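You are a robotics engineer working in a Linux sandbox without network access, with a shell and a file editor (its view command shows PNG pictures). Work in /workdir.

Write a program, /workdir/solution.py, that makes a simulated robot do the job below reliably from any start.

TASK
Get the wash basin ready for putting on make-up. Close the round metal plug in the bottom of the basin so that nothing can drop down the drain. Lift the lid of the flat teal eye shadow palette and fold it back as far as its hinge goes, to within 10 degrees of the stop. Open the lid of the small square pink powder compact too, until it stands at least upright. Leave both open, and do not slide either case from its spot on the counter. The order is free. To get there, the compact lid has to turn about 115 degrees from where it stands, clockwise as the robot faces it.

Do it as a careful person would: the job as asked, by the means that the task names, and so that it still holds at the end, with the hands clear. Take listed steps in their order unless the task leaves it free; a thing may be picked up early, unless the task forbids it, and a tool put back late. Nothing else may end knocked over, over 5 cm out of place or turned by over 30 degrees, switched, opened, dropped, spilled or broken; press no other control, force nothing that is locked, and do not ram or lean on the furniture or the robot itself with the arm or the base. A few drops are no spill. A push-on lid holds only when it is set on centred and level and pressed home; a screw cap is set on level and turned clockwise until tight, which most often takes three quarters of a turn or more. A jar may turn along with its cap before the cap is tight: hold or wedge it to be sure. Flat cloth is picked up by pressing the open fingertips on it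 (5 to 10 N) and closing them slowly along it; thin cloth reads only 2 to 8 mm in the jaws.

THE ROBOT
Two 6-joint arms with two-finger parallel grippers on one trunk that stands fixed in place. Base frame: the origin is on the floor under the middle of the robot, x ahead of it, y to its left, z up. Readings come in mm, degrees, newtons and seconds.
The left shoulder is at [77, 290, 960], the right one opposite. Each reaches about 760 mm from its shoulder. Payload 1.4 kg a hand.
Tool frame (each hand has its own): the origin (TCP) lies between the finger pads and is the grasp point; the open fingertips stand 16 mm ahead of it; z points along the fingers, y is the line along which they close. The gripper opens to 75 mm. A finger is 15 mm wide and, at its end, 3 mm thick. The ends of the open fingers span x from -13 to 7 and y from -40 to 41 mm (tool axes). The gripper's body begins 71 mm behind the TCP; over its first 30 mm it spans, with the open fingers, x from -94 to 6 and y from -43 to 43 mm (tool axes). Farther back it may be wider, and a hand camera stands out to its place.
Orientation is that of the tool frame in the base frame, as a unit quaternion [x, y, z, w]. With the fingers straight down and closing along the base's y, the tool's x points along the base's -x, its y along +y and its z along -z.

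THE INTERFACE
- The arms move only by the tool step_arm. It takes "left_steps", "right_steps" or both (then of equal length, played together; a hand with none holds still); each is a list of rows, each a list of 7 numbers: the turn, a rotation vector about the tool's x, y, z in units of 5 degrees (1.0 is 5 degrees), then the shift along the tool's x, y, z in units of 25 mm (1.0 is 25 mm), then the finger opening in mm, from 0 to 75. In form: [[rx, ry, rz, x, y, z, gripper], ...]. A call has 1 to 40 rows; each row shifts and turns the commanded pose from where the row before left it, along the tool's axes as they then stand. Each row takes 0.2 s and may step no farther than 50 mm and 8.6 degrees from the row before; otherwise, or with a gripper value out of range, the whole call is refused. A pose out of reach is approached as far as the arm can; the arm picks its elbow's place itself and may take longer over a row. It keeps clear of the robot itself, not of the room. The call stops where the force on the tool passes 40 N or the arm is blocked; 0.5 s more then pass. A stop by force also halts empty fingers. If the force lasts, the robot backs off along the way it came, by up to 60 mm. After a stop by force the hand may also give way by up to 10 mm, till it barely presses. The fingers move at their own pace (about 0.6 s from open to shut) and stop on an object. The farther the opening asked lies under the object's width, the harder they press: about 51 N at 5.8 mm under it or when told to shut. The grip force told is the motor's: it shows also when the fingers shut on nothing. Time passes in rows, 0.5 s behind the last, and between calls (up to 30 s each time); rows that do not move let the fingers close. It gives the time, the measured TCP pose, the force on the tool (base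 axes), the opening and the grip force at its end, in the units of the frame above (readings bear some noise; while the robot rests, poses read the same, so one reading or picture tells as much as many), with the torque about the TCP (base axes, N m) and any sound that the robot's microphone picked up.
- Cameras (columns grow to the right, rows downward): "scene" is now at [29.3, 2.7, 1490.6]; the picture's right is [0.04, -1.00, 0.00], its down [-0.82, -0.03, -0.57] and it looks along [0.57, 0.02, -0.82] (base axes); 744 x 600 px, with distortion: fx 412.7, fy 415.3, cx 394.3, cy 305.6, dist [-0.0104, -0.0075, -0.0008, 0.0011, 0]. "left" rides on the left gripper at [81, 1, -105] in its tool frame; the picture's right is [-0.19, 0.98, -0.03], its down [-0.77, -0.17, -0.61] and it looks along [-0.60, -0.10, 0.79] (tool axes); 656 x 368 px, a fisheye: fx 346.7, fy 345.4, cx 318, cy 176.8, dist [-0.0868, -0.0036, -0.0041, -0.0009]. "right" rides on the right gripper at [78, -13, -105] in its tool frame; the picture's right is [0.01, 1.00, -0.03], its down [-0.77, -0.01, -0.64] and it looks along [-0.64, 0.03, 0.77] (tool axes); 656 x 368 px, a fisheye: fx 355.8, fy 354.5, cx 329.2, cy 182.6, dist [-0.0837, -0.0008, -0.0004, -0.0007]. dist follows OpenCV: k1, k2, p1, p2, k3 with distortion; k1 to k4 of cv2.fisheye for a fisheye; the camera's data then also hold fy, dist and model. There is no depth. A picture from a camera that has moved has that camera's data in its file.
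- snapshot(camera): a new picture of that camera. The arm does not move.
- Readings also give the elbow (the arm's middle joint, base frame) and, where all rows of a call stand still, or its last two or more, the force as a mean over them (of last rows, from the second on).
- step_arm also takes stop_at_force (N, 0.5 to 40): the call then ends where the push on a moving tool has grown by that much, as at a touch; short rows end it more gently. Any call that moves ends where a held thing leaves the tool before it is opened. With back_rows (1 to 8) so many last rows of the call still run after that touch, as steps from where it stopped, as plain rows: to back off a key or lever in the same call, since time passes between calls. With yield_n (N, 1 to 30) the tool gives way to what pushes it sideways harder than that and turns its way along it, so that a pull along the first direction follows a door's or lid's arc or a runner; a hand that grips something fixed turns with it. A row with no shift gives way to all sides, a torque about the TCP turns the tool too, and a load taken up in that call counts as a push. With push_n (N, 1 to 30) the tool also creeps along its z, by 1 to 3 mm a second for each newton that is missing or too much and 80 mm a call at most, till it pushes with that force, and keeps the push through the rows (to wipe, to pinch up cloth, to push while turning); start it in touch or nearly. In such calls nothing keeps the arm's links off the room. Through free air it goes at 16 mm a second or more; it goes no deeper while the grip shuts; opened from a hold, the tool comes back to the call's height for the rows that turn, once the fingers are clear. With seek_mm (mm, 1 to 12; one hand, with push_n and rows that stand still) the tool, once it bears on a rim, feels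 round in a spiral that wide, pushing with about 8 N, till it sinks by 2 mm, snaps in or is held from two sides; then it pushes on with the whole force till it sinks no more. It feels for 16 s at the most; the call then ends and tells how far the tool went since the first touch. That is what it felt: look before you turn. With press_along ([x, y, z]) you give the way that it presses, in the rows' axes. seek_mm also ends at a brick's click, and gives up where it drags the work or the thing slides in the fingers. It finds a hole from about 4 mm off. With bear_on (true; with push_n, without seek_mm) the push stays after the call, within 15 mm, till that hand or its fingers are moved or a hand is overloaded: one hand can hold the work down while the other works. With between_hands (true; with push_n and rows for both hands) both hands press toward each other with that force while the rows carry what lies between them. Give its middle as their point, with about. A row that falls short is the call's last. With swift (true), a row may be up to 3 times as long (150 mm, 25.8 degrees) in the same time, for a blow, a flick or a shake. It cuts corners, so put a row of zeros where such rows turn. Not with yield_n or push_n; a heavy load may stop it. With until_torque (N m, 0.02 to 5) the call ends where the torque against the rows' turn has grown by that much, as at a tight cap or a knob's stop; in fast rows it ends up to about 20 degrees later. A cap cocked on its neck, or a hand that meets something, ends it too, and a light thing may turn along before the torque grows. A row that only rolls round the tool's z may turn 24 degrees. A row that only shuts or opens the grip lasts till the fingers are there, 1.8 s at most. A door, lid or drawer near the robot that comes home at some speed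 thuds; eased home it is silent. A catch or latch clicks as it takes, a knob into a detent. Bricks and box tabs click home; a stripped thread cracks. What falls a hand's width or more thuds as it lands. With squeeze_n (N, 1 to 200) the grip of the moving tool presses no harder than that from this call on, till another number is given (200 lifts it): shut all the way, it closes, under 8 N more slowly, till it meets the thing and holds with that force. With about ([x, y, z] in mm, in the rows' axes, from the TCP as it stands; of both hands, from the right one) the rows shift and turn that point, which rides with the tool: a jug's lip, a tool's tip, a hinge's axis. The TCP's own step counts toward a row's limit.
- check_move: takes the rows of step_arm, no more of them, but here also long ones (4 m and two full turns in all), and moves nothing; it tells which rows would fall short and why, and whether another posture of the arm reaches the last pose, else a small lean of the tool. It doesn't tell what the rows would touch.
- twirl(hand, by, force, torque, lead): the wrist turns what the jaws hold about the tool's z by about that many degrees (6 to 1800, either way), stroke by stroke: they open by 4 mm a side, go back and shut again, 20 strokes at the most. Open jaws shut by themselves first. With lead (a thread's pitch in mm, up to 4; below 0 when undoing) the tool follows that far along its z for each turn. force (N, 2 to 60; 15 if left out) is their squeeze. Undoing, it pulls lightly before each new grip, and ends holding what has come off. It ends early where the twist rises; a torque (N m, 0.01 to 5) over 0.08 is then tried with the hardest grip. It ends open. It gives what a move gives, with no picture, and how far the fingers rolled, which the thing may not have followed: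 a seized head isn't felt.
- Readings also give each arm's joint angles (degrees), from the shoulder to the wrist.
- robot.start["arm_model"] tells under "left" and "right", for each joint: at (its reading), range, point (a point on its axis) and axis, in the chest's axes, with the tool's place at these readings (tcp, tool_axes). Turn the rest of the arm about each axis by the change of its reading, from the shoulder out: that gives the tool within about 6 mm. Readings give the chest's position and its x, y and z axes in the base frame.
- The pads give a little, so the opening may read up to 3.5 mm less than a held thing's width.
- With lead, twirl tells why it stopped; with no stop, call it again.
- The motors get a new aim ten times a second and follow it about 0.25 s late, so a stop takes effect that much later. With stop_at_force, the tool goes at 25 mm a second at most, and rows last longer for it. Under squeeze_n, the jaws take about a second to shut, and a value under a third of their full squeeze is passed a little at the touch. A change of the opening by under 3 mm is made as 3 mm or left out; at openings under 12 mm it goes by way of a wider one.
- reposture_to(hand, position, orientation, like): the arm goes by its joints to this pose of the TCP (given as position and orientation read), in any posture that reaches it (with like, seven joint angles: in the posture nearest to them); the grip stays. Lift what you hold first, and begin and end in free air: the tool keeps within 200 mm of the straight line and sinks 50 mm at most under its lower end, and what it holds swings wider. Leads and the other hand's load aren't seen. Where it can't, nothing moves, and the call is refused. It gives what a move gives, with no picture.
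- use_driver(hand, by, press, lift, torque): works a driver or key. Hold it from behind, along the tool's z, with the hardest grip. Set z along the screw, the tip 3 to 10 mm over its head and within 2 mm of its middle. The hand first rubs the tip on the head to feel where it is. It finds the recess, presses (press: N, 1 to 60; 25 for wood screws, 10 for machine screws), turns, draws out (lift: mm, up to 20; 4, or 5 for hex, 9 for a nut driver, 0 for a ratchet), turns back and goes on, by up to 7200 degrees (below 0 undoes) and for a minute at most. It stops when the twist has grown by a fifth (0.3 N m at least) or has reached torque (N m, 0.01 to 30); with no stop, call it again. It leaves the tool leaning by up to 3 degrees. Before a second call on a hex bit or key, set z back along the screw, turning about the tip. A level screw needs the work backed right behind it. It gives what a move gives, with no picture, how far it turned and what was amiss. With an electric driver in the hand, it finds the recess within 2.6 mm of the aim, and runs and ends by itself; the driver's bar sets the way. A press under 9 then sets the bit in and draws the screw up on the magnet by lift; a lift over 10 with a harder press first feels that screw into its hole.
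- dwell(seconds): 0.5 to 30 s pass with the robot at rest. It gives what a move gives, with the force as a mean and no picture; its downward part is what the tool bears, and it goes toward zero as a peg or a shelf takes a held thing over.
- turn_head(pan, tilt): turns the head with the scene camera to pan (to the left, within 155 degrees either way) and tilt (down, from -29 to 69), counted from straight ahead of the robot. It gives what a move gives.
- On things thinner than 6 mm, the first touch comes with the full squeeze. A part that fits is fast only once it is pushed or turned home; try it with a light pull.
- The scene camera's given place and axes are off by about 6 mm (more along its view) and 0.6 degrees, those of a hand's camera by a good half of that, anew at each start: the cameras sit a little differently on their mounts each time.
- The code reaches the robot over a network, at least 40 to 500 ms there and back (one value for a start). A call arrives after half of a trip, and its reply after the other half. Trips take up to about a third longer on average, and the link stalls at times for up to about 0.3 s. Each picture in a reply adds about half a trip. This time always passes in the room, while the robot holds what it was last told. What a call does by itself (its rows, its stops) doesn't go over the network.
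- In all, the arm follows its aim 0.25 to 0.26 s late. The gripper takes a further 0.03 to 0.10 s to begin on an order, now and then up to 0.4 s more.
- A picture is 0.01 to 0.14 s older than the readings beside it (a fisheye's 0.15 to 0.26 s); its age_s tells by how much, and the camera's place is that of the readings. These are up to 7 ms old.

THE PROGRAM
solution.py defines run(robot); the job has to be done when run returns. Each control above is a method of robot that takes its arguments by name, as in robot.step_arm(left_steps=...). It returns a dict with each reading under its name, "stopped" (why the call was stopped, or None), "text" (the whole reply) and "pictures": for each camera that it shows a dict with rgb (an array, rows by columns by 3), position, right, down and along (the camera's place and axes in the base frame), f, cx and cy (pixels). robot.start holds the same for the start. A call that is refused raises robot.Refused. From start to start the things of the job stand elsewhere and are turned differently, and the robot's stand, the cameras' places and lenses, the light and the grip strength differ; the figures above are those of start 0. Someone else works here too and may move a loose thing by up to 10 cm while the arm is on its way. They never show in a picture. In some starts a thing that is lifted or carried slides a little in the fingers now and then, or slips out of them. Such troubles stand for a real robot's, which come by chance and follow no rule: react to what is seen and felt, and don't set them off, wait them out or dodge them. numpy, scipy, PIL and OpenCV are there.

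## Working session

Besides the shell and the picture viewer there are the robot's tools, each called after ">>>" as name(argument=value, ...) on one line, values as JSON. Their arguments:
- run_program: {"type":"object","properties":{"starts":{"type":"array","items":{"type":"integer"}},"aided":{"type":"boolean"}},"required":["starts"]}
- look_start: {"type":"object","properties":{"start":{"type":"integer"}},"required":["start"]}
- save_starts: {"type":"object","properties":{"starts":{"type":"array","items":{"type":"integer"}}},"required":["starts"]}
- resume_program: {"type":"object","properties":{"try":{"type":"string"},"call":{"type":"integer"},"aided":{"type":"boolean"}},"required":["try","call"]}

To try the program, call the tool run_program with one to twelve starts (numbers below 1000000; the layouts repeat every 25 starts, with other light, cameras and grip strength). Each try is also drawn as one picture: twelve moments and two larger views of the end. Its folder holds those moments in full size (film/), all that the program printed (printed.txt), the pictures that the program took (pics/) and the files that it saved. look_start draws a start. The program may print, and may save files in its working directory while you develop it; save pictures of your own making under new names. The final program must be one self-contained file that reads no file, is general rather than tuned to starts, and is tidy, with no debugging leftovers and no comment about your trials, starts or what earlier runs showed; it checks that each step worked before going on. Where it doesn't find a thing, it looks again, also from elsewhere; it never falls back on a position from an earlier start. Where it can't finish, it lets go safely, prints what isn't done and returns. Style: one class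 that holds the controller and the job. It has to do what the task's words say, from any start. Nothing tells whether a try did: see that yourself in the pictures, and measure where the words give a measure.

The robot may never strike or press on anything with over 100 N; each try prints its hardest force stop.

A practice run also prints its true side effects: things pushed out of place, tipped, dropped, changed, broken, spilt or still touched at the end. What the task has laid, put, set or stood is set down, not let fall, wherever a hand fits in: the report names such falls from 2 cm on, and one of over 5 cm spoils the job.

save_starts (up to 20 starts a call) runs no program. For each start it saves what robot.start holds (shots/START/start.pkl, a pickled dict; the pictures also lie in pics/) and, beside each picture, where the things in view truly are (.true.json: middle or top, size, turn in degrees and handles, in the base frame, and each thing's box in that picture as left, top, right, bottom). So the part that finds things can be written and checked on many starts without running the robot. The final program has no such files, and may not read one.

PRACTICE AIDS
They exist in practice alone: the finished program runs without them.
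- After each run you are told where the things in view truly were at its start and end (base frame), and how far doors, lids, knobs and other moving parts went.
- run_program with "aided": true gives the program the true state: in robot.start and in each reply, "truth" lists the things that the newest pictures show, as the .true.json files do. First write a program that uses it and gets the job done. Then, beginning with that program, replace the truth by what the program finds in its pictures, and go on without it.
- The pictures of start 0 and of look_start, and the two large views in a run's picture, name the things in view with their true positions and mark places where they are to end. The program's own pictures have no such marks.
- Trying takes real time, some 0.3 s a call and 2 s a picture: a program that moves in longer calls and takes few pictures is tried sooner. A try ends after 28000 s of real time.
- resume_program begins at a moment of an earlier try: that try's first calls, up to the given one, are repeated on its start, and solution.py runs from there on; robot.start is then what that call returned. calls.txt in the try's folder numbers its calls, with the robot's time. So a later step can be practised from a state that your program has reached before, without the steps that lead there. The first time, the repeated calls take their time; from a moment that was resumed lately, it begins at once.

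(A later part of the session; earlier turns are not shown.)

```bash
cd /workdir; cat src/a_head.py src/c_robot.py
```

```text
"""Closes the basin's plug and opens the eye shadow palette and the powder compact.

Lengths are in mm, angles in degrees, poses are 4 x 4 matrices. A case's frame lies in the middle
of its underside: x along the hinge, y toward the tab, z up.
"""
from functools import cache
from itertools import accumulate, product
from types import SimpleNamespace

import cv2
import numpy as np
from scipy.optimize import least_squares
from scipy.spatial.transform import Rotation

X, Y, Z = np.eye(3)
ORIGIN = np.zeros(3)

# The robot.
HANDS = ("left", "right")
OTHER = {"left": "right", "right": "left"}
MIRROR = {"left": -1, "right": 1}
JOINT_RANGE = np.array([[-148, 173], [-88, 118], [2, 175], [-88, 88], [2, 178], [-118, 118]], float)
STRAIGHT_ELBOW = 13.8
JOINT_PLAY = np.array([0.17, 0.75, 0.18, 0.1, 0.06, 0.15])  # half the dead band that friction makes
JOINT_STIFFNESS = np.array([80, 80, 80, 10, 10, 10]) * 1000.0  # N mm per radian
MOST_LEAD = np.array([1.8, 2.6, 3, 2.8, 2, 2])
PARKED = np.array([12, -32, 97, 10, 70, 0.0])
TIP, EYE = np.array([0, 0, 16.0]), np.array([85, 0, -108.0])
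# Spheres (x, y, z, radius) round the gripper's body, the wrist and the camera, in the tool frame.
HAND_SPHERES = np.array([[x, y, z, 14] for x, z in ((-76, -72), (-8, -48), (-16, -76)) for y in (-46, 46)]
                        + [[-44, 0, -122, 32], [-44, 0, -166, 42], [42, 0, -112, 16], [*EYE, 22]], float)
FINGER_SPHERES = np.array([[x, y, z, r] for x, z, r in ((-3, 2, 14), (-22, -32, 24)) for y in (-38, 38)], float)
SHUT_FINGERS = np.array([[x, y * (3 + back / 10), 16 - back]
                         for back in range(0, 40, 2) for x in (6, -5 - 0.92 * back) for y in (-1, 1)])
FINGER_SHAPE = np.array([[6, 0, 16], [-5, 0, 16], [-85, 0, -71], [6, 0, -71.0]])
BODY_CORNERS = np.array([[6, -43, -71], [6, 43, -71.0]])
WRIST_TO_TOOL = np.array([[0, 0, 1, 166.3], [0, 1, 0, 0], [-1, 0, 0, -44], [0, 0, 0, 1]])

# The cases at their nominal size.
CASE_SIZE = {"palette": (130, 70), "compact": (60, 55)}
SHADED_RIM = {"palette": 1.033, "compact": 1.0}  # from afar, the dark sides hardly count to the size
BASE_TOP, HINGE_HEIGHT, LID_TOP, TAB_LENGTH = 11, 11.7, 19, 3
NEARLY_SHUT, AJAR, STOP = 18, 60, 115  # angles of a lid
OPEN_ENOUGH = {"palette": 108, "compact": 94}
TIPPED = 4  # how far an open case leans back as it is set down
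TIGHT = 73.2  # from this span on, the open jaws go over a case only when they are square to it
DRAG_RADIUS = 50  # how far from the palette's middle the counter's friction acts

# How far a case's place, turn and lid may be from where they are expected.
FAR = np.diag([15, 15, 15, 4, 4, 4, 5])
NEAR = np.diag([4, 4, 4, 1.5, 1.5, 1.5, 1.5])
ON_COUNTER = np.diag([12, 12, 0, 0, 0, 6, 5])

# The wash stand.
USUAL_COUNTER_HEIGHT, PLUG_DEPTH, PLUG_TRAVEL, FLANGE_RADIUS, CAP_RADIUS = 800, 113, 14, 28.3, 17.9
BOWL_MIDDLE, BOWL_RIM = np.array([[-22, 10], [155, 225]])  # from the plug; the half axes
BOWL_SIDE, SIDE_WALL = 210, 346  # to the left of the plug


# ---- geometry

def changed(thing, **news):
    return SimpleNamespace(**{**vars(thing), **news})


def unit(v):
    return np.asarray(v, float) / np.linalg.norm(v, axis=-1, keepdims=True)


def pose(position=ORIGIN, rotation=np.eye(3)):
    result = np.eye(4)
    result[:3, :3], result[:3, 3] = rotation, position
    return result


def turn(axis, degrees, about=ORIGIN):
    rotation = Rotation.from_rotvec(unit(axis) * np.radians(degrees)).as_matrix()
    return pose(about - rotation @ about, rotation)


def axes(z, x):
    """Rotation with this z axis and an x axis as near as can be to the one given."""
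    z = unit(z)
    x = unit(x - z * (x @ z))
    return np.column_stack([x, np.cross(z, x), z])


def apply(frame, points):
    return np.asarray(points, float) @ frame[:3, :3].T + frame[:3, 3]


def inverse(frame):
    return pose(-frame[:3, :3].T @ frame[:3, 3], frame[:3, :3].T)


def twist(frame):
    """The rotation vector of a pose, in degrees."""
    return np.degrees(Rotation.from_matrix(frame[:3, :3]).as_rotvec())


def nudge(x, about=ORIGIN):
    """Pose that turns by the rotation vector x[3:6] about a point and shifts by x[:3]."""
    rotation = Rotation.from_rotvec(np.radians(x[3:6])).as_matrix()
    return pose(x[:3] + about - rotation @ about, rotation)


def spin(index, radians):
    """Rotation about the x, y or z axis."""
    c, s = np.cos(radians), np.sin(radians)
    i, j = (index + 1) % 3, (index + 2) % 3
    result = np.eye(3)
    result[i, i], result[j, j], result[j, i], result[i, j] = c, c, s, -s
    return result


def from_box(points, low, high):
    return np.linalg.norm(np.maximum(0, np.maximum(np.subtract(low, points), points - high)), axis=-1)


def sphere_gap(first, second):
    return (np.linalg.norm(first[0][:, None] - second[0], axis=-1) - first[1][:, None] - second[1]).min()


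# ---- the arms

def shoulder(hand):
    return np.array([60, -300 * MIRROR[hand], 960.0])


def chain(hand, joints):
    """Forward kinematics: the tool's pose, and a point on and the axis of each joint."""
    s, q = MIRROR[hand], np.radians(joints)
    links = (([0, 0, 0], 2, s, 0), ([20, 0, 0], 1, 1, 0), ([0, 0, 264], 1, 1, np.pi / 2),
             ([245, 0, 60], 1, 1, 0), ([74, 0, 0], 2, -s, np.pi / 2), ([0, 0, 0], 0, s, 0))
    point, rotation, points, directions = shoulder(hand), np.eye(3), [], []
    for angle, (offset, index, sign, zero) in zip(q, links):
        point = point + rotation @ offset
        points.append(point)
        directions.append(sign * rotation[:, index])
        rotation = rotation @ spin(index, sign * (angle - zero))
    return pose(point, rotation) @ WRIST_TO_TOOL, np.array(points), np.array(directions)


def joints_for(hand, tool):
    """Inverse kinematics; the farther a pose lies out of reach, the more the elbow comes out overstretched."""
    s, wrist = MIRROR[hand], tool @ inverse(WRIST_TO_TOOL)
    w = wrist[:3, 3] - shoulder(hand)
    yaw = np.arctan2(w[1], w[0])
    local = spin(2, -yaw) @ wrist[:3, :3]
    pitch, swing = np.arctan2(-local[2, 0], local[0, 0]), np.arcsin(np.clip(local[1, 0], -1, 1))
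    rest = (spin(1, pitch) @ spin(2, swing)).T @ local
    out, up = np.hypot(w[0], w[1]) - 20 - 74 * np.cos(pitch), w[2] + 74 * np.sin(pitch)
    upper, fore = 264, np.hypot(245, 60)
    cosine = (out ** 2 + up ** 2 - upper ** 2 - fore ** 2) / (2 * upper * fore)
    bend = np.arccos(max(cosine, -1)) if cosine < 1 else -min(np.arccosh(cosine), 1.5)
    lift = np.arctan2(out, up) - np.arctan2(fore * np.sin(bend), upper + fore * np.cos(bend))
    elbow = bend + np.arctan2(60, 245)
    return np.degrees([s * yaw, lift, elbow, pitch - lift - elbow + np.pi / 2, np.pi / 2 - s * swing,
                       s * np.arctan2(rest[2, 1], rest[1, 1])])


def jacobian(hand, joints, point):
    """Motion of a tool point (mm per radian) and turn of the tool, for each joint."""
    tool, points, directions = chain(hand, joints)
    return np.vstack([np.cross(directions, apply(tool, point) - points).T, directions.T])



class Basin:
    """The controller and the job."""

    def __init__(self, robot):
        self.robot = robot
        self.state = dict(robot.start)
        self.aim = {hand: self.tool(hand) for hand in HANDS}
        self.opening = {hand: 75.0 for hand in HANDS}
        self.way = {hand: np.zeros(6) for hand in HANDS}  # the sense in which each joint has last turned
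        self.mount = {}  # by hand: the camera's pose in the tool frame
        self.held = {}  # by hand: the case that it holds, in the tool frame
        self.exits = {}  # by hand: the way out for fingers that are at a case
        self.seen = self.first_view = self.untouched = self.room = None
        self.bottle_front = 20  # how far behind the plug the soap bottle may begin
        self.homes = {}  # by kind: the case before it was first touched
        self.lids = {}  # by kind: how far the case on the counter is open
        self.slipped = []  # points of the palette's rim where a push has failed
        self.tries_left = 0
        self.chance = np.random.default_rng(0)

    # ---- readings

    def tool(self, hand):
        return pose(self.state[hand + "_position"], Rotation.from_quat(self.state[hand + "_orientation"]).as_matrix())

    def joints(self, hand):
        read = np.delete(self.state[hand + "_joint angles"], 2)
        return read + np.clip(joints_for(hand, self.tool(hand)) - read, -0.3, 0.3) / 3

    def width(self, hand):
        return self.state[hand + "_gripper_width"]

    def lag(self, hand):
        """How far each joint stays behind its aim."""
        return joints_for(hand, self.aim[hand]) - self.joints(hand)

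    def check_holds(self):
        lost = [self.held.pop(hand) for hand, held in list(self.held.items()) if self.width(hand) < 0.6 * held.width]
        if lost:
            raise RuntimeError(f"the {lost[0].kind} has slipped from a hand")

    def look(self, name):
        self.state.update(self.robot.snapshot(camera=name))
        shot = self.state["pictures"][name]
        u, _, v = np.linalg.svd(np.column_stack([shot["right"], shot["down"], shot["along"]]))
        camera = self.tool(name) @ self.mount[name] if name in self.mount else pose(shot["position"], u @ v)
        matrix = np.array([[shot["f"], 0, shot["cx"]], [0, shot["fy"], shot["cy"]], [0, 0, 1]])
        self.seen = SimpleNamespace(rgb=np.asarray(shot["rgb"], np.float32), camera=camera, matrix=matrix,
                                    dist=np.array(shot["dist"], float), fisheye=shot["model"] == "fisheye")
        return self.seen

    # ---- motion

    def follow(self, paths, **options):
        """Plays a list of poses for each hand named. Returns why it stopped early, or None."""
        count = max(len(path) for path in paths.values())
        for first in range(0, count, 40):
            steps, aims = {}, {}
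            for hand, path in paths.items():
                aims[hand], steps[hand + "_steps"] = self.aim[hand], []
                for index in range(first, min(count, first + 40)):
                    target = path[min(index, len(path) - 1)]
                    change = inverse(aims[hand]) @ target
                    row = np.r_[twist(change) / 5, change[:3, 3] / 25, self.opening[hand]]
                    steps[hand + "_steps"].append(row.tolist())
                    turned = joints_for(hand, target) - joints_for(hand, aims[hand])
                    aims[hand], self.way[hand] = target, np.clip(self.way[hand] + turned / JOINT_PLAY, -1, 1)
            self.state.update(self.robot.step_arm(**steps, **options))
            self.aim.update(aims)
            reason = self.state["stopped"] or ("out of reach" if "out of reach" in self.state["text"] else None)
            if reason:
                self.aim.update({hand: self.tool(hand) for hand in paths})
            self.check_holds()
            if reason:
                return reason
        return None

    def line(self, hand, *targets, mm=25, degrees=6):
        """Poses on straight lines from the hand's aim through the targets."""
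        start, path = self.aim[hand], []
        for target in targets:
            shift, spun = target[:3, 3] - start[:3, 3], twist(target @ inverse(start))
            count = int(max(np.linalg.norm(shift) / mm, np.linalg.norm(spun) / degrees)) + 1
            path += [nudge(np.r_[shift, spun] * step / count, start[:3, 3]) @ start for step in range(1, count + 1)]
            start = target
        return path

    def sweep(self, hand, *postures):
        """Poses that take the joints evenly from the hand's aim through the postures."""
        start, path = joints_for(hand, self.aim[hand]), []
        for posture in postures:
            count = int(np.abs(posture - start).max() / 5) + 1
            path += [chain(hand, q)[0] for q in np.linspace(start, posture, count + 1)[1:]]
            start = posture
        return self.line(hand, *path, mm=48, degrees=8.4)

    def move(self, hand, *targets, mm=25, degrees=6, **options):
        return self.follow({hand: self.line(hand, *targets, mm=mm, degrees=degrees)}, **options)

    def grip(self, hand, opening, **options):
        self.opening[hand] = float(opening)
        self.follow({hand: [self.aim[hand]] * 2}, **options)
        return self.width(hand)

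    def open_wide(self, hand):
        """Shuts and opens the empty jaws until they go to their very end, which they don't do every time."""
        for _ in range(7):
            if self.width(hand) > 74.85:
                return
            self.grip(hand, 0)
            self.grip(hand, 75)

    @staticmethod
    def loaded(hand, tool, force):
        """The aim at which the soft arm, staying in this pose, exerts a force with its fingertips."""
        q = joints_for(hand, tool)
        return chain(hand, q + np.degrees(force @ jacobian(hand, q, TIP)[:3] / JOINT_STIFFNESS))[0]

    def press_on(self, hand, force):
        """Pushes with the fingertips for a moment. A hand that holds the work pushes back."""
        shares = np.r_[np.linspace(0, 1, 9), 1, 1, np.linspace(1, 0.15, 6)]
        forces = {hand: force, **{holder: -force for holder in self.held}}
        self.follow({side: [self.loaded(side, self.aim[side], share * forces[side]) for share in shares]
                     for side in forces})

    def settle(self, hand, target, point=TIP, tries=4, within=1.5, mm=8, **guard):
        """Brings a tool point to its place in the target pose, leaving the last millimetres to the light joints."""
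        goal, wanted = apply(target, point), self.posture(hand, target, point)
        for _ in range(tries):
            q, here = self.joints(hand), apply(self.tool(hand), point)
            change = wanted - q
            miss = np.linalg.norm(goal - here)
            coarse = miss > 9 or abs(change[1:4].sum()) > 3.5 or np.abs(change[[0, 4, 5]]).max() > 4
            change *= np.abs(change) > ([0.35, 0.5, 0, 0, 0, 0.4] if coarse else [0.5, 90, 90, 90, 0, 0.6])
            rest = goal - here - apply(chain(hand, q + change)[0], point) + apply(chain(hand, q)[0], point)
            light = np.radians(jacobian(hand, q + change, point)[:3]) * [0, 0, 1, 1, 1, 0]
            change += light.T @ np.linalg.solve(light @ light.T + 0.3 * np.eye(3),
                                                rest - 0.3 * (not coarse) * (goal - here))
            lead = self.lag(hand) + JOINT_PLAY * (np.sign(change) - self.way[hand]) * (np.abs(change) > 0.5)
            lead = np.clip(lead, -MOST_LEAD, MOST_LEAD)
            count = int(max(miss / mm, np.abs(change).max() / 4)) + 1
            postures = [q + lead + change * min(1, step / count) for step in range(1, count + 2)]
            eased = postures[-1] - JOINT_PLAY * np.eye(6)[1] * (np.sign(change[1]) or self.way[hand][1])
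            path = [chain(hand, posture)[0] for posture in postures + [eased, eased]]
            if (self.move(hand, *path, mm=45, **guard) and not guard) or "leant" in self.state["text"]:
                raise RuntimeError(f"the {hand} arm is in something's way")
            if np.linalg.norm(apply(self.tool(hand), point) - goal) < within:
                return

    # ---- planning

    @staticmethod
    def spheres(hand, posture):
        """Centres and radii of spheres that cover the arm down to the gripper's body."""
        tool, points, directions = chain(hand, posture)
        motor = apply(pose(points[4], axes(-MIRROR[hand] * directions[4], directions[3])),
                      list(product((-17, 17), (-17, 17), [81])))
        centres = np.vstack([apply(tool, HAND_SPHERES[:, :3]), motor, np.linspace(points[2], points[3], 5)])
        return centres, np.r_[HAND_SPHERES[:, 3], [16] * 4, 50, [42] * 4]

    def room_gap(self, points):
        """Distance of points from the robot's table, the walls and the fittings behind the bowl."""
        p = apply(inverse(self.room), points)
        taps = from_box(p, [60, -115, 0], [220, 60, 95])
        shelf = from_box(p, [135, -270, 215], [220, -85, 440])
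        bottle = from_box(p, [self.bottle_front, -250, 0], [220, -155, 185])
        switches = from_box(p, [-290, 315, 360], [-190, 340, 440])
        door_frame = from_box(p, [-400, 331, -800], [-315, 340, 1200])
        table = from_box(points, [-200, -520, 880], [200, 520, 922])
        wall = 340 - p[:, 1] + np.maximum(0, -450 - p[:, 0])
        return np.min([wall, 205 - p[:, 0], taps, shelf, bottle, switches, door_frame, table], axis=0)

    def clearance(self, hand, posture):
        """The arm's distance from the room; the counter, whose height is seen best, counts as 15 mm lower."""
        centres, radii = self.spheres(hand, posture)
        p = apply(inverse(self.room), centres)
        p[:, 2] += bowl_depth(p[:, :2])
        counter = from_box(p, [-240, -285, -800], [220, 340, 0])
        return (np.minimum(self.room_gap(centres), 15 + np.where(counter > 0, counter, p[:, 2])) - radii).min()

    @staticmethod
    def slack(posture):
        """Degrees left to the nearest joint limit, or millimetres to the stretched arm."""
        bend = posture[2] - STRAIGHT_ELBOW
        return min((posture - JOINT_RANGE[:, 0]).min(), (JOINT_RANGE[:, 1] - posture).min(), bend * abs(bend) / 51)

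    def posture(self, hand, target, point=TIP):
        """The joints for a pose. Where it is just out of reach, the tool tilts about a point."""
        def tilted(x):
            return joints_for(hand, target @ nudge(np.r_[ORIGIN, x * [0.25, 1, 0.25]], point))

        x = least_squares(lambda x: np.r_[x / 5, max(0, 5 - self.slack(tilted(x)))], ORIGIN).x
        if self.slack(tilted(x)) < 1 or np.linalg.norm(x) > 30:
            raise RuntimeError("a pose is out of reach")
        return tilted(x)

    def aside(self, hand, target):
        """A pose in free air, shifted as far as it takes to keep the arm clear of the room."""
        def crowding(shift):
            return np.r_[shift / 8, max(0, 25 - self.clearance(hand, joints_for(hand, pose(shift) @ target)))]

        return pose(least_squares(crowding, ORIGIN).x) @ target

    def viewpoints(self, hand, target, distance=230):
        """Postures from which the hand's camera sees a point, the best first."""
        found = []
        choices = product(range(0, 360, 20), (40, 50, 60, 70), (-60, -30, 0, 30, 60), (0, 60))
        for azimuth, elevation, roll, more in choices:
            sight = spin(2, np.radians(azimuth)) @ spin(1, np.radians(elevation)) @ X
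            rotation = axes(sight, -Z) @ spin(2, np.radians(roll)) @ spin(1, np.radians(45))
            posture = joints_for(hand, pose(target - (distance + more) * sight - rotation @ EYE, rotation))
            if self.slack(posture) > 6 and (gap := self.clearance(hand, posture)) > 35:
                found.append((0.15 * (abs(roll) + more) + 0.05 * abs(posture[5]) - elevation - min(gap, 60), posture))
        return [posture for _, posture in sorted(found, key=lambda item: item[0])]

    def tip_spheres(self, hand, posture):
        """Centres and radii of spheres that cover the fingers and what they hold."""
        balls = np.vstack([FINGER_SPHERES] + ([case_spheres(self.held[hand])] if hand in self.held else []))
        return apply(chain(hand, posture)[0], balls[:, :3]), balls[:, 3]

    def route(self, hand, goal):
        """Postures that lead to a goal, by a detour where the room or the other arm is in the way."""
        def parts(side, posture):
            return [np.concatenate(both) for both in zip(self.spheres(side, posture), self.tip_spheres(side, posture))]

        def margins(posture):
            centres, radii = self.tip_spheres(hand, posture)
            free = (np.minimum(self.room_gap(centres), centres[:, 2] - self.room[2, 3] - 70) - radii).min()
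            upright = (chain(hand, posture)[0] @ held.frame)[2, 2] if held and held.grip.part == "faces" else 1
            return self.clearance(hand, posture), free, sphere_gap(parts(hand, posture), other), 40 + 50 * upright

        def risk(stations):
            gaps = np.array([margins(q) for a, b in zip(stations, stations[1:]) for q in np.linspace(a, b, 10)])
            strides = np.repeat(np.abs(np.diff(stations, axis=0)).max(1), 10) / 9
            gone = np.cumsum(strides * (np.arange(len(gaps)) % 10 > 0))[:, None]
            wanted = np.minimum(np.minimum(gaps[0] + 0.5 * gone, gaps[-1] + 0.5 * (gone[-1] - gone)), 40)
            return (wanted - gaps).max()

        held, other = self.held.get(hand), parts(OTHER[hand], self.joints(OTHER[hand]))
        best, least = np.linspace(self.joints(hand), goal, 4), np.inf
        for attempt in range(250):
            trial = best.copy()
            if attempt:
                size, scatter = self.chance.uniform(), self.chance.normal(0, 14, (2, 6))
                trial[1:3] += size * (scatter + self.chance.uniform(0, 0.4) * (PARKED - best[1:3]))
                trial[1:3] = np.clip(trial[1:3], JOINT_RANGE[:, 0] + [14, 14, 25, 14, 14, 14], JOINT_RANGE[:, 1] - 14)
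            cost = risk(trial)
            if cost < least - 1:
                best, least = trial, cost
            if least < 4:
                break
        return best[1:]

    def travel(self, hand, goal):
        for _ in range(3):
            if np.abs(goal - self.joints(hand)).max() < 2:
                return
            reason = self.follow({hand: self.sweep(hand, *self.route(hand, goal))})
            if reason and "force" in reason:
                break
            if not reason:
                # In free air a large lag can only mean that the aim on record has drifted from the robot's own.
                lead = np.clip(self.lag(hand), -MOST_LEAD / 2, MOST_LEAD / 2)
                self.aim[hand] = chain(hand, self.joints(hand) + lead)[0]
                return
        raise RuntimeError(f"the {hand} arm was stopped on its way")
```

```bash
cd /workdir; cat src/b_view.py
```

```text
# ---- finding cases, the plug and the fingertips in pictures

def project(view, points):
    """Pixels of points that are given in the camera's frame."""
    x, y, z = np.moveaxis(np.asarray(points, float), -1, 0)
    d = view.dist
    if view.fisheye:
        radius = np.hypot(x, y) + 1e-9
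        angle = np.arctan2(radius, z)
        gain = angle * np.polyval([*d[::-1], 1], np.minimum(angle, 1.3) ** 2) / radius
        u, v = x * gain, y * gain
    else:
        a, b = x / z, y / z
        r2 = a * a + b * b
        gain = 1 + r2 * (d[0] + r2 * (d[1] + r2 * d[4]))
        u = a * gain + 2 * d[2] * a * b + d[3] * (r2 + 2 * a * a)
        v = b * gain + 2 * d[3] * a * b + d[2] * (r2 + 2 * b * b)
    return np.stack([u, v], -1) * view.matrix[[0, 1], [0, 1]] + view.matrix[:2, 2]


def pixels_of(view, points):
    return project(view, apply(inverse(view.camera), points))


def sample(image, pixels):
    pixels = np.asarray(pixels, np.float32)
    return cv2.remap(image, pixels[..., 0], pixels[..., 1], cv2.INTER_LINEAR, borderMode=cv2.BORDER_REPLICATE)


def tint(view, kind):
    """How teal or how pink each pixel is, whatever its brightness."""
    r, g, b = np.moveaxis(np.log(cv2.GaussianBlur(view.rgb, (0, 0), 0.7) + 12), -1, 0)
    return 1.5 * r + 0.7 * b - 2.2 * g if kind == "compact" else 0.85 * g + 0.15 * b - r


def rounded_box(width, depth, bottom, top, radius=2.5):
    angles = np.radians([0, 30, 60, 90])
    ball = np.array([spin(2, around) @ spin(1, -up) @ X for up in angles[:3] for around in angles] + [Z])
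    corner = np.array([width, depth, top - bottom]) / 2 + radius * (ball - 1)
    return np.vstack([corner * signs for signs in product((-1, 1), repeat=3)]) + Z * (top + bottom) / 2


def hinge(case):
    return np.array([0, -CASE_SIZE[case.kind][1] / 2, HINGE_HEIGHT]) * case.scale


def lid_swing(case, angle):
    """The lid's motion from shut, in the case's frame."""
    return turn(X, angle, hinge(case))


def with_lid(case, angle):
    """The case opened to another angle. The base stays where it is, unless a hand holds the lid."""
    by_lid = hasattr(case, "grip") and case.grip.part != "base"
    return changed(case, lid=angle, frame=case.frame @ lid_swing(case, (case.lid - angle) * by_lid))


def case_pixels(view, case, points):
    """Pixels of points of the unscaled, shut case; those above the base ride on the lid."""
    scaled = points * case.scale
    placed = np.where(points[..., 2:] > BASE_TOP + 0.1, apply(lid_swing(case, case.lid), scaled), scaled)
    return project(view, apply(inverse(view.camera) @ case.frame, placed))


def outline(view, case, count=120):
    """Points of the case on its outline in a view, with their pixels and outward normals."""
    spans = [(0, BASE_TOP), (HINGE_HEIGHT, LID_TOP)] if case.lid else [(0, LID_TOP)]
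    parts = []
    for span in spans:
        box = rounded_box(*CASE_SIZE[case.kind], *span)
        placed = apply(lid_swing(case, case.lid * (span[0] > 0)), box * case.scale)
        seen = apply(inverse(view.camera) @ case.frame, placed)
        seen = seen @ axes(seen.mean(0), X)
        flat = (1000 * seen[:, :2] / seen[:, 2:]).astype(np.float32)
        ring = cv2.convexHull(flat, returnPoints=False)[:, 0]
        ring = np.r_[ring, ring[0]]
        length = np.r_[0, np.cumsum(np.linalg.norm(np.diff(flat[ring], axis=0), axis=1))]
        stations = np.linspace(0, length[-1], count, endpoint=False)
        k = np.searchsorted(length, stations, "right") - 1
        edge = box[ring[k + 1]] - box[ring[k]]
        points = box[ring[k]] + edge * ((stations - length[k]) / np.diff(length)[k])[:, None]
        pixels = case_pixels(view, case, points)
        normals = unit(case_pixels(view, case, points + 1e-3 * edge) - pixels) @ [[0, -1], [1, 0]]
        parts.append((points, pixels, normals * np.sign(((pixels - pixels.mean(0)) * normals).sum())))
    if len(parts) == 2:
        shapes = [part[1].astype(np.float32) for part in parts[::-1]]
        free = [np.array([cv2.pointPolygonTest(shape, tuple(p), True) < -2 for p in part[1].tolist()])
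                for part, shape in zip(parts, shapes)]
        if np.sum(free) > 20:
            parts = [[item[keep] for item in part] for part, keep in zip(parts, free)]
    return [np.vstack(items) for items in zip(*parts)]


def varied(case, change):
    """The case shifted and turned along its own axes by change[:6], its lid, unless it is shut, by change[6]."""
    lid = np.clip(case.lid + change[6], 0, STOP + 2) if case.lid else 0
    return changed(case, frame=case.frame @ nudge(change, Z * BASE_TOP), lid=lid)


def match_case(view, case, spread, any_lid=False):
    """The case shifted, turned and opened until it covers as much of its own colour and as little else as can be."""
    def slab(outer, inner):
        ring, half = np.array([[-1, -1], [1, -1], [1, 1], [-1, 1]]), np.array(CASE_SIZE[case.kind]) / 2
        rings = (0, outer), (0, inner), (3, inner)
        return case.scale * np.vstack([np.c_[ring * (half - rim), [z] * 4] for rim, z in rings])

    sight, size = apply(inverse(view.camera) @ case.frame, Z * BASE_TOP), 200
    gaze = axes(sight, X)
    focal = size / 2 * np.linalg.norm(sight) / (CASE_SIZE[case.kind][0] / 2 + 75)
    rays = np.dstack([*(np.mgrid[:size, :size][::-1] - size / 2), np.full((size, size), focal)])
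    pixels = project(view, rays @ gaze.T)
    shade = tint(view, case.kind)
    shade -= np.median(shade)
    lit = np.clip((cv2.blur(view.rgb.max(-1), (3, 3)) - 35) / 30 + 3 * np.maximum(0, shade - 0.4), 0.05, 1)
    shown = (np.abs(pixels / shade.shape[::-1] - 0.5) < 0.5).all(-1)
    faint = 0.22 if view.fisheye else 0.11  # the head sees the thin rims blurred, but on an even ground
    votes = sample(np.clip(1.83 * (shade / faint - 1), -1, 1) * lit, pixels) * shown
    worth = np.stack([0 * votes, votes, np.clip(votes, -0.03, 0.9)]).reshape(3, -1)  # ground, paint, mirror or powder
    slabs, to_gaze = (slab(0, BASE_TOP), slab(LID_TOP, HINGE_HEIGHT)), inverse(view.camera @ pose(ORIGIN, gaze))

    def score(trial):
        canvas = np.zeros((size, size), np.uint8)
        frames = to_gaze @ trial.frame, to_gaze @ trial.frame @ lid_swing(trial, trial.lid)
        base_first = sum(frame[:3, 2] @ apply(frames[0], hinge(case)) for frame in frames) < 0
        for index in (0, 1) if base_first else (1, 0):
            points = apply(frames[index], slabs[index])
            flat = np.int32(16 * (focal * points[:, :2] / np.maximum(points[:, 2:], 20) + size / 2))
            cv2.fillConvexPoly(canvas, cv2.convexHull(flat[:8]), 1, shift=4)
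            if (points[4] - points[0]) @ points[4] < 0:
                cv2.fillConvexPoly(canvas, flat[8:], 2, shift=4)
        covered = np.flatnonzero(canvas)
        return worth[canvas.ravel()[covered], covered].sum() / 20

    def search(start, spread):
        mean, scatter = np.zeros(7), np.eye(7)
        for _ in range(20):
            best = np.array(sorted(chance.multivariate_normal(mean, scatter, 50),
                                   key=lambda x: x @ x / 2 - score(varied(start, spread @ x)))[:10])
            mean, scatter = best.mean(0), 0.6 * scatter + 0.04 * (best - mean).T @ (best - mean)
        return varied(start, spread @ mean)

    chance = np.random.default_rng(0)
    found = search(case, spread)
    if any_lid:
        starts = [found] + [search(with_lid(case, lid), spread) for lid in (0, 50, 100)]
        starts = [max((with_lid(start, lid) for lid in range(0, STOP + 1, 2)), key=score) for start in starts]
        other = max((search(start, np.minimum(spread, 2.5)) for start in starts), key=score)
        found = other if score(other) > 1.12 * score(found) else found
    return changed(found, lid=found.lid * (found.lid > 6))


def case_mask(view, kind, centre, radius):
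    """The case-coloured patch near a pixel, and the tint that parts it from its ground."""
    shade = tint(view, kind)
    smooth = cv2.GaussianBlur(shade, (0, 0), 2.5 if view.fisheye else 1.2)
    rows, columns = np.indices(shade.shape)
    near = np.hypot(columns - centre[0], rows - centre[1]) < radius
    if near.sum() < 500:
        return None, 0
    ground, peak = np.percentile(smooth, 50), smooth[near].max()
    if peak - ground < 0.2:
        return None, 0
    _, labels = cv2.connectedComponents((smooth > ground + min(0.55 * (peak - ground), 0.4)).astype(np.uint8))
    mask = labels == 1 + np.argmax(np.bincount(labels[near])[1:])
    return mask, ground + min(0.6 * (np.median(shade[mask]) - ground), 0.36)


def find_edges(view, shade, level, pixels, normals, reach):
    """How far along each normal the case's colour ends, and which of these edges can be trusted."""
    steps = np.arange(-reach - 4, reach + 4.1, 0.5)
    probes = pixels[:, None] + normals[:, None] * steps[:, None]
    profile = sample(shade, probes)
    gathered = np.cumsum(np.clip((profile - level) / 0.1, -0.5, 1), 1)
    best = np.argmax(gathered - np.minimum.accumulate(gathered, 1), 1)
    valid = (best >= 8) & (best < len(steps) - 9)
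    window = np.clip(best, 8, len(steps) - 10)[:, None] + np.arange(-6, 10)
    tints = np.take_along_axis(profile, window, 1)
    colours = np.take_along_axis(sample(view.rgb, probes), window[..., None], 1)
    inner, outer = tints[:, :3].mean(1), tints[:, -3:].mean(1)
    paint, ground = colours[:, 1:5].mean(1), unit(colours[:, -3:].mean(1) + 0.1)
    own = paint - ground * (paint * ground).sum(1)[:, None]
    share = np.clip((colours[:, 3:-3] * own[:, None]).sum(-1) / ((own ** 2).sum(1)[:, None] + 0.1), 0, 1)
    offsets = steps[window[:, 3]] + 0.5 * share.sum(1)
    found = pixels + normals * offsets[:, None]
    valid &= (inner - outer > 0.15) & (found > 4).all(1) & (found < np.array(shade.shape[::-1]) - 5).all(1)
    dark = colours[:, -3:].max((1, 2)) < 0.55 * colours[:, :3].max((1, 2))
    return offsets, valid & ~(dark & (reach > 5))


def fit_case(view, case, spread, reaches):
    """The case moved until its outline matches the view; support is the share that then does."""
    pixels = outline(view, case)[1]
    mask, level = case_mask(view, case.kind, pixels.mean(0), np.ptp(pixels, axis=0).max() / 2 + 12)
    shade = tint(view, case.kind)
    if case.lid:
        level = min(level, np.median(shade) + (0.24 if view.fisheye else 0.15))

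    def moved(x):
        return varied(case, spread @ x)

    x, misses = np.zeros(7), np.array([np.inf])
    for reach in reaches if mask is not None else ():
        points, pixels, normals = outline(view, moved(x))
        offsets, valid = find_edges(view, shade, level, pixels, normals, reach)
        points, normals, found = points[valid], normals[valid], (pixels + normals * offsets[:, None])[valid]

        def gaps(x):
            return ((case_pixels(view, moved(x), points) - found) * normals).sum(1)

        def cost(x):
            scaled = gaps(x) / max(0.7, reach / 8)
            return np.r_[np.sign(scaled) * np.sqrt(np.log1p(scaled ** 2)), x]

        x = least_squares(cost, x, max_nfev=25, xtol=1e-4, ftol=1e-4).x
        shown = ((pixels > 4) & (pixels < np.array(shade.shape[::-1]) - 5)).all(1).sum()
        misses = np.r_[np.abs(gaps(x)), np.full(max(0, max(shown, len(pixels) // 2) - len(points)), np.inf)]
    return changed(moved(x), support=np.mean(misses < 1.5), miss=np.minimum(misses, 2).mean())


def plan_view(view, image, centre, half, step):
    """An image redrawn as seen from above on the level of a point, and the place of each pixel."""
    span = np.arange(-half, half + step / 2, step)
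    places = np.stack(np.meshgrid(span, span, [0.0]), -1)[:, :, 0] + centre
    return sample(image, pixels_of(view, places)), places


def spot_case(view, kind, level):
    """Finds a shut case in the head's view on a counter of about this height, or None."""
    shade, places = plan_view(view, tint(view, kind), [560, 200, level + BASE_TOP], 630, 3)
    pixels = pixels_of(view, places)
    shown = (pixels > 0).all(-1) & (pixels < view.rgb.shape[1::-1]).all(-1) & (np.abs(places[..., 0] - 560) < 320)
    core = cv2.erode(cv2.GaussianBlur(shade, (0, 0), 2.5), np.ones((7, 7)))
    coarse = cv2.resize(shade, None, fx=0.1, fy=0.1, interpolation=cv2.INTER_AREA)
    around = cv2.resize(cv2.medianBlur(coarse, 5), shade.shape[::-1])
    lift = np.where(shown, core - around, 0)
    if lift.max() < 0.2:
        return None
    near = np.linalg.norm(places - places.reshape(-1, 3)[lift.argmax()], axis=-1) < CASE_SIZE[kind][0]
    centre = places[near & (lift > lift.max() / 2)].mean(0) - BASE_TOP * Z
    fits = [fit_case(view, SimpleNamespace(kind=kind, scale=1.0, lid=0, frame=pose(centre, spin(2, yaw))),
                     np.diag([40, 40, 40, 0, 0, 25, 0]), (12, 5, 3, 2)) for yaw in np.radians(range(0, 180, 30))]
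    best = max(fits, key=lambda fit: fit.support - 0.2 * fit.miss)
    scale = (view.camera[2, 3] - level) / (view.camera[2, 3] - best.frame[2, 3])
    if best.support < 0.8 or scale < 0.84:
        return None
    return changed(rescaled(view, best, scale), scale=min(scale * SHADED_RIM[kind], 1.08))


def rescaled(view, case, scale):
    """The case of another size that looks the same in this view."""
    eye = view.camera[:3, 3]
    position = eye + (case.frame[:3, 3] - eye) * scale / case.scale
    return changed(case, scale=scale, frame=pose(position, case.frame[:3, :3]))


def tab_evidence(view, case):
    """How much the middle of the front, left, back and right edge stands out as gold."""
    r, g, b = np.moveaxis(np.log(cv2.GaussianBlur(view.rgb, (0, 0), 0.6) + 12), -1, 0)
    gold, scores = (r + g) / 2 - b, []
    for quarter in range(4):
        edge = CASE_SIZE[case.kind][1 - quarter % 2] / 2
        grid = np.stack(np.meshgrid(np.arange(-20, 20.1), edge + np.arange(-1, 7.1, 0.5), [16.0]), -1)[:, :, 0]
        patch = cv2.blur(sample(gold, case_pixels(view, case, grid @ spin(2, quarter * np.pi / 2).T)), (1, 3))
        middle = np.minimum(patch[:, 14:20].mean(1), patch[:, 21:27].mean(1))
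        scores.append(max(0, (middle - np.maximum(patch[:, 2:10].mean(1), patch[:, 31:39].mean(1))).max()))
    return np.array(scores) * ([1, 1, 1, 1] if case.kind == "compact" else [1, 0, 1, 0])


def spot_plug(view, guess, reach):
    """The middle of the grey disc in the bowl near a guessed place, and how clearly it shows."""
    logs, places = plan_view(view, np.log(view.rgb + 12), guess, reach + 44, 1.5)
    r, g, b = np.moveaxis(logs - np.median(logs, (0, 1)), -1, 0)
    grey = np.clip(b - (r + g) / 2 - 2 * np.maximum(0, np.abs(r - g) - 0.15), -0.05, 0.3)
    radius = 1.5 * np.hypot(*np.mgrid[-29:30, -29:30])
    sector = np.floor(np.arctan2(*np.mgrid[-29:30, -29:30]) / np.pi * 4) % 8

    def mean(where):
        return cv2.filter2D(grey, -1, np.float32(where / where.sum()))

    disc, bowl = (radius > 10) & (radius < 24), (radius > 28) & (radius < 42)
    steps = np.sort([mean(disc & (sector == k)) - mean(bowl & (sector == k)) for k in range(8)], axis=0)
    score = np.where(np.linalg.norm(places - guess, axis=-1) < reach, steps[:5].mean(0), 0)
    return places.reshape(-1, 3)[score.argmax()], score.max()


def fit_plug(view, guess):
    """The middle of the drain's flange on the level guessed, its seeming size, and how clearly it shows."""
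    guess = spot_plug(view, guess, 70)[0]
    light, places = plan_view(view, np.log(view.rgb[..., 2] + 12), guess, 75, 0.5)
    light = cv2.GaussianBlur(light, (0, 0), 1)
    slope = cv2.Scharr(light, -1, 1, 0) + 1j * cv2.Scharr(light, -1, 0, 1)
    grain = slope ** 2 / (np.abs(slope) ** 2 + 0.2)
    offsets = np.tensordot([0.5j, 0.5], np.mgrid[-70:71, -70:71], 1)

    def rim(radius):
        ring = np.maximum(0, 1 - np.abs(np.abs(offsets) - radius) / 0.75)
        kernel = ring / ring.sum() * np.exp(2j * np.angle(offsets))
        return sum(cv2.filter2D(np.float32(part(grain)), -1, np.float32(part(kernel))) for part in (np.real, np.imag))

    eye, best = view.camera[:3, 3], SimpleNamespace(clearness=-np.inf)
    for scale in np.arange(0.88, 1.15, 0.02):
        flange = np.where(np.linalg.norm(places - guess, axis=-1) < 38, rim(FLANGE_RADIUS * scale), 0)
        centre = places.reshape(-1, 3)[flange.argmax()]
        for height in (0, 3, 7, 11, 13, 15):
            gain = 1 / (1 - scale * height / (eye[2] - guess[2]))
            near = np.linalg.norm((places - eye - gain * (centre - eye))[..., :2], axis=-1) < 1.2
            clearness = flange.max() + rim(CAP_RADIUS * scale * gain)[near].max(initial=0)
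            if clearness > best.clearness:
                best = SimpleNamespace(clearness=clearness, centre=centre, scale=scale)
    return best


def cap_drop(before, after, cap):
    """How far the plug's cap, which the first view shows at this point, has gone down in the second."""
    def patch(view, drop):
        blue = cv2.GaussianBlur(view.rgb[..., 2], (0, 0), 0.6)
        light, places = plan_view(view, np.log(blue + 12), cap - drop * Z, 14, 1)
        return light[np.linalg.norm((places - cap)[..., :2], axis=-1) < 14]

    return max(np.arange(-3, 20, 0.5), key=lambda drop: np.corrcoef(patch(before, 0), patch(after, drop))[0, 1])


def edge_heading(view, centre):
    """The direction, up to quarter turns, of the level edges round a point, in radians."""
    light, places = plan_view(view, np.log(view.rgb.mean(-1) + 12), centre, 380, 2.5)
    light = cv2.GaussianBlur(light, (0, 0), 1.2)
    slope = cv2.Scharr(light, -1, 1, 0) + 1j * cv2.Scharr(light, -1, 0, 1)
    keep = (places[..., 0] > 290) & (np.linalg.norm(places - centre, axis=-1) < 380) & (np.abs(slope) > 0.5)
    slope, flat = slope[keep], (places[keep] - centre) @ [1, 1j, 0]
    headings, scores = np.radians(np.arange(0, 180, 0.5)), []
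    for heading in headings:
        along = np.abs(np.sin(np.angle(slope) - heading)) < 0.12
        lines = np.bincount(((flat[along] * np.exp(-1j * heading)).real / 5 + 80).astype(int))
        scores.append((lines ** 2.0).sum())
    return headings[np.argmax(np.sqrt(scores[:180]) + np.sqrt(scores[180:]))]


def fingertip_pixel(light, guess, side):
    """The topmost point of the dark finger near a pixel; it slants down to the left (side = -1) or to the right."""
    def mean(where):
        return cv2.filter2D(np.log(light + 12), -1, np.float32(where / where.sum()))

    down, out = np.mgrid[-16:17, -16:17] * np.reshape([1, side], (2, 1, 1))
    around = [mean(np.hypot(down - row, out - column) < 3.5) for row, column in ((-5, 0), (1, 10), (1, -10))]
    wedge = np.min(around, axis=0) - mean((down > 1) & (np.abs(out - 0.45 * down) < 1.5 + 0.15 * down))
    pixels = np.dstack(np.indices(light.shape)[::-1])
    tip = pixels.reshape(-1, 2)[np.where(np.linalg.norm(pixels - guess, axis=-1) < 36, wedge, 0).argmax()]
    grid = tip + np.dstack(np.mgrid[-40:40, -28:28][::-1]) / 4
    patch = sample(cv2.GaussianBlur(light, (0, 0), 0.6), grid)
    dark = patch <= (np.percentile(patch, 4) + np.median(patch[20:32, 12:44])) / 2
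    finger = np.logical_and.accumulate(dark.sum(1)[::-1] >= 8)[::-1]
    top = np.argmax(finger)
    return np.array([np.average(grid[0, :, 0], weights=dark[top:top + 12].sum(0) + 1e-9), grid[top, 0, 1]])


def fit_mount(view, light, mount):
    """The camera's pose on the hand, corrected by where the open fingertips show."""
    tips = np.array([[5.5, -39.6, 16], [5.5, 39.6, 16]])
    guesses = project(view, apply(inverse(mount), tips))
    seen = np.array([fingertip_pixel(light, guess, side) for guess, side in zip(guesses, (-1, 1))])

    def moved(x):
        return nudge(x * np.repeat([2.5, 0.3], 3), mount[:3, 3]) @ mount

    def cost(x):
        return np.r_[(project(view, apply(inverse(moved(x)), tips)) - seen).ravel() / 0.4, x]

    return moved(least_squares(cost, np.zeros(6)).x)
```

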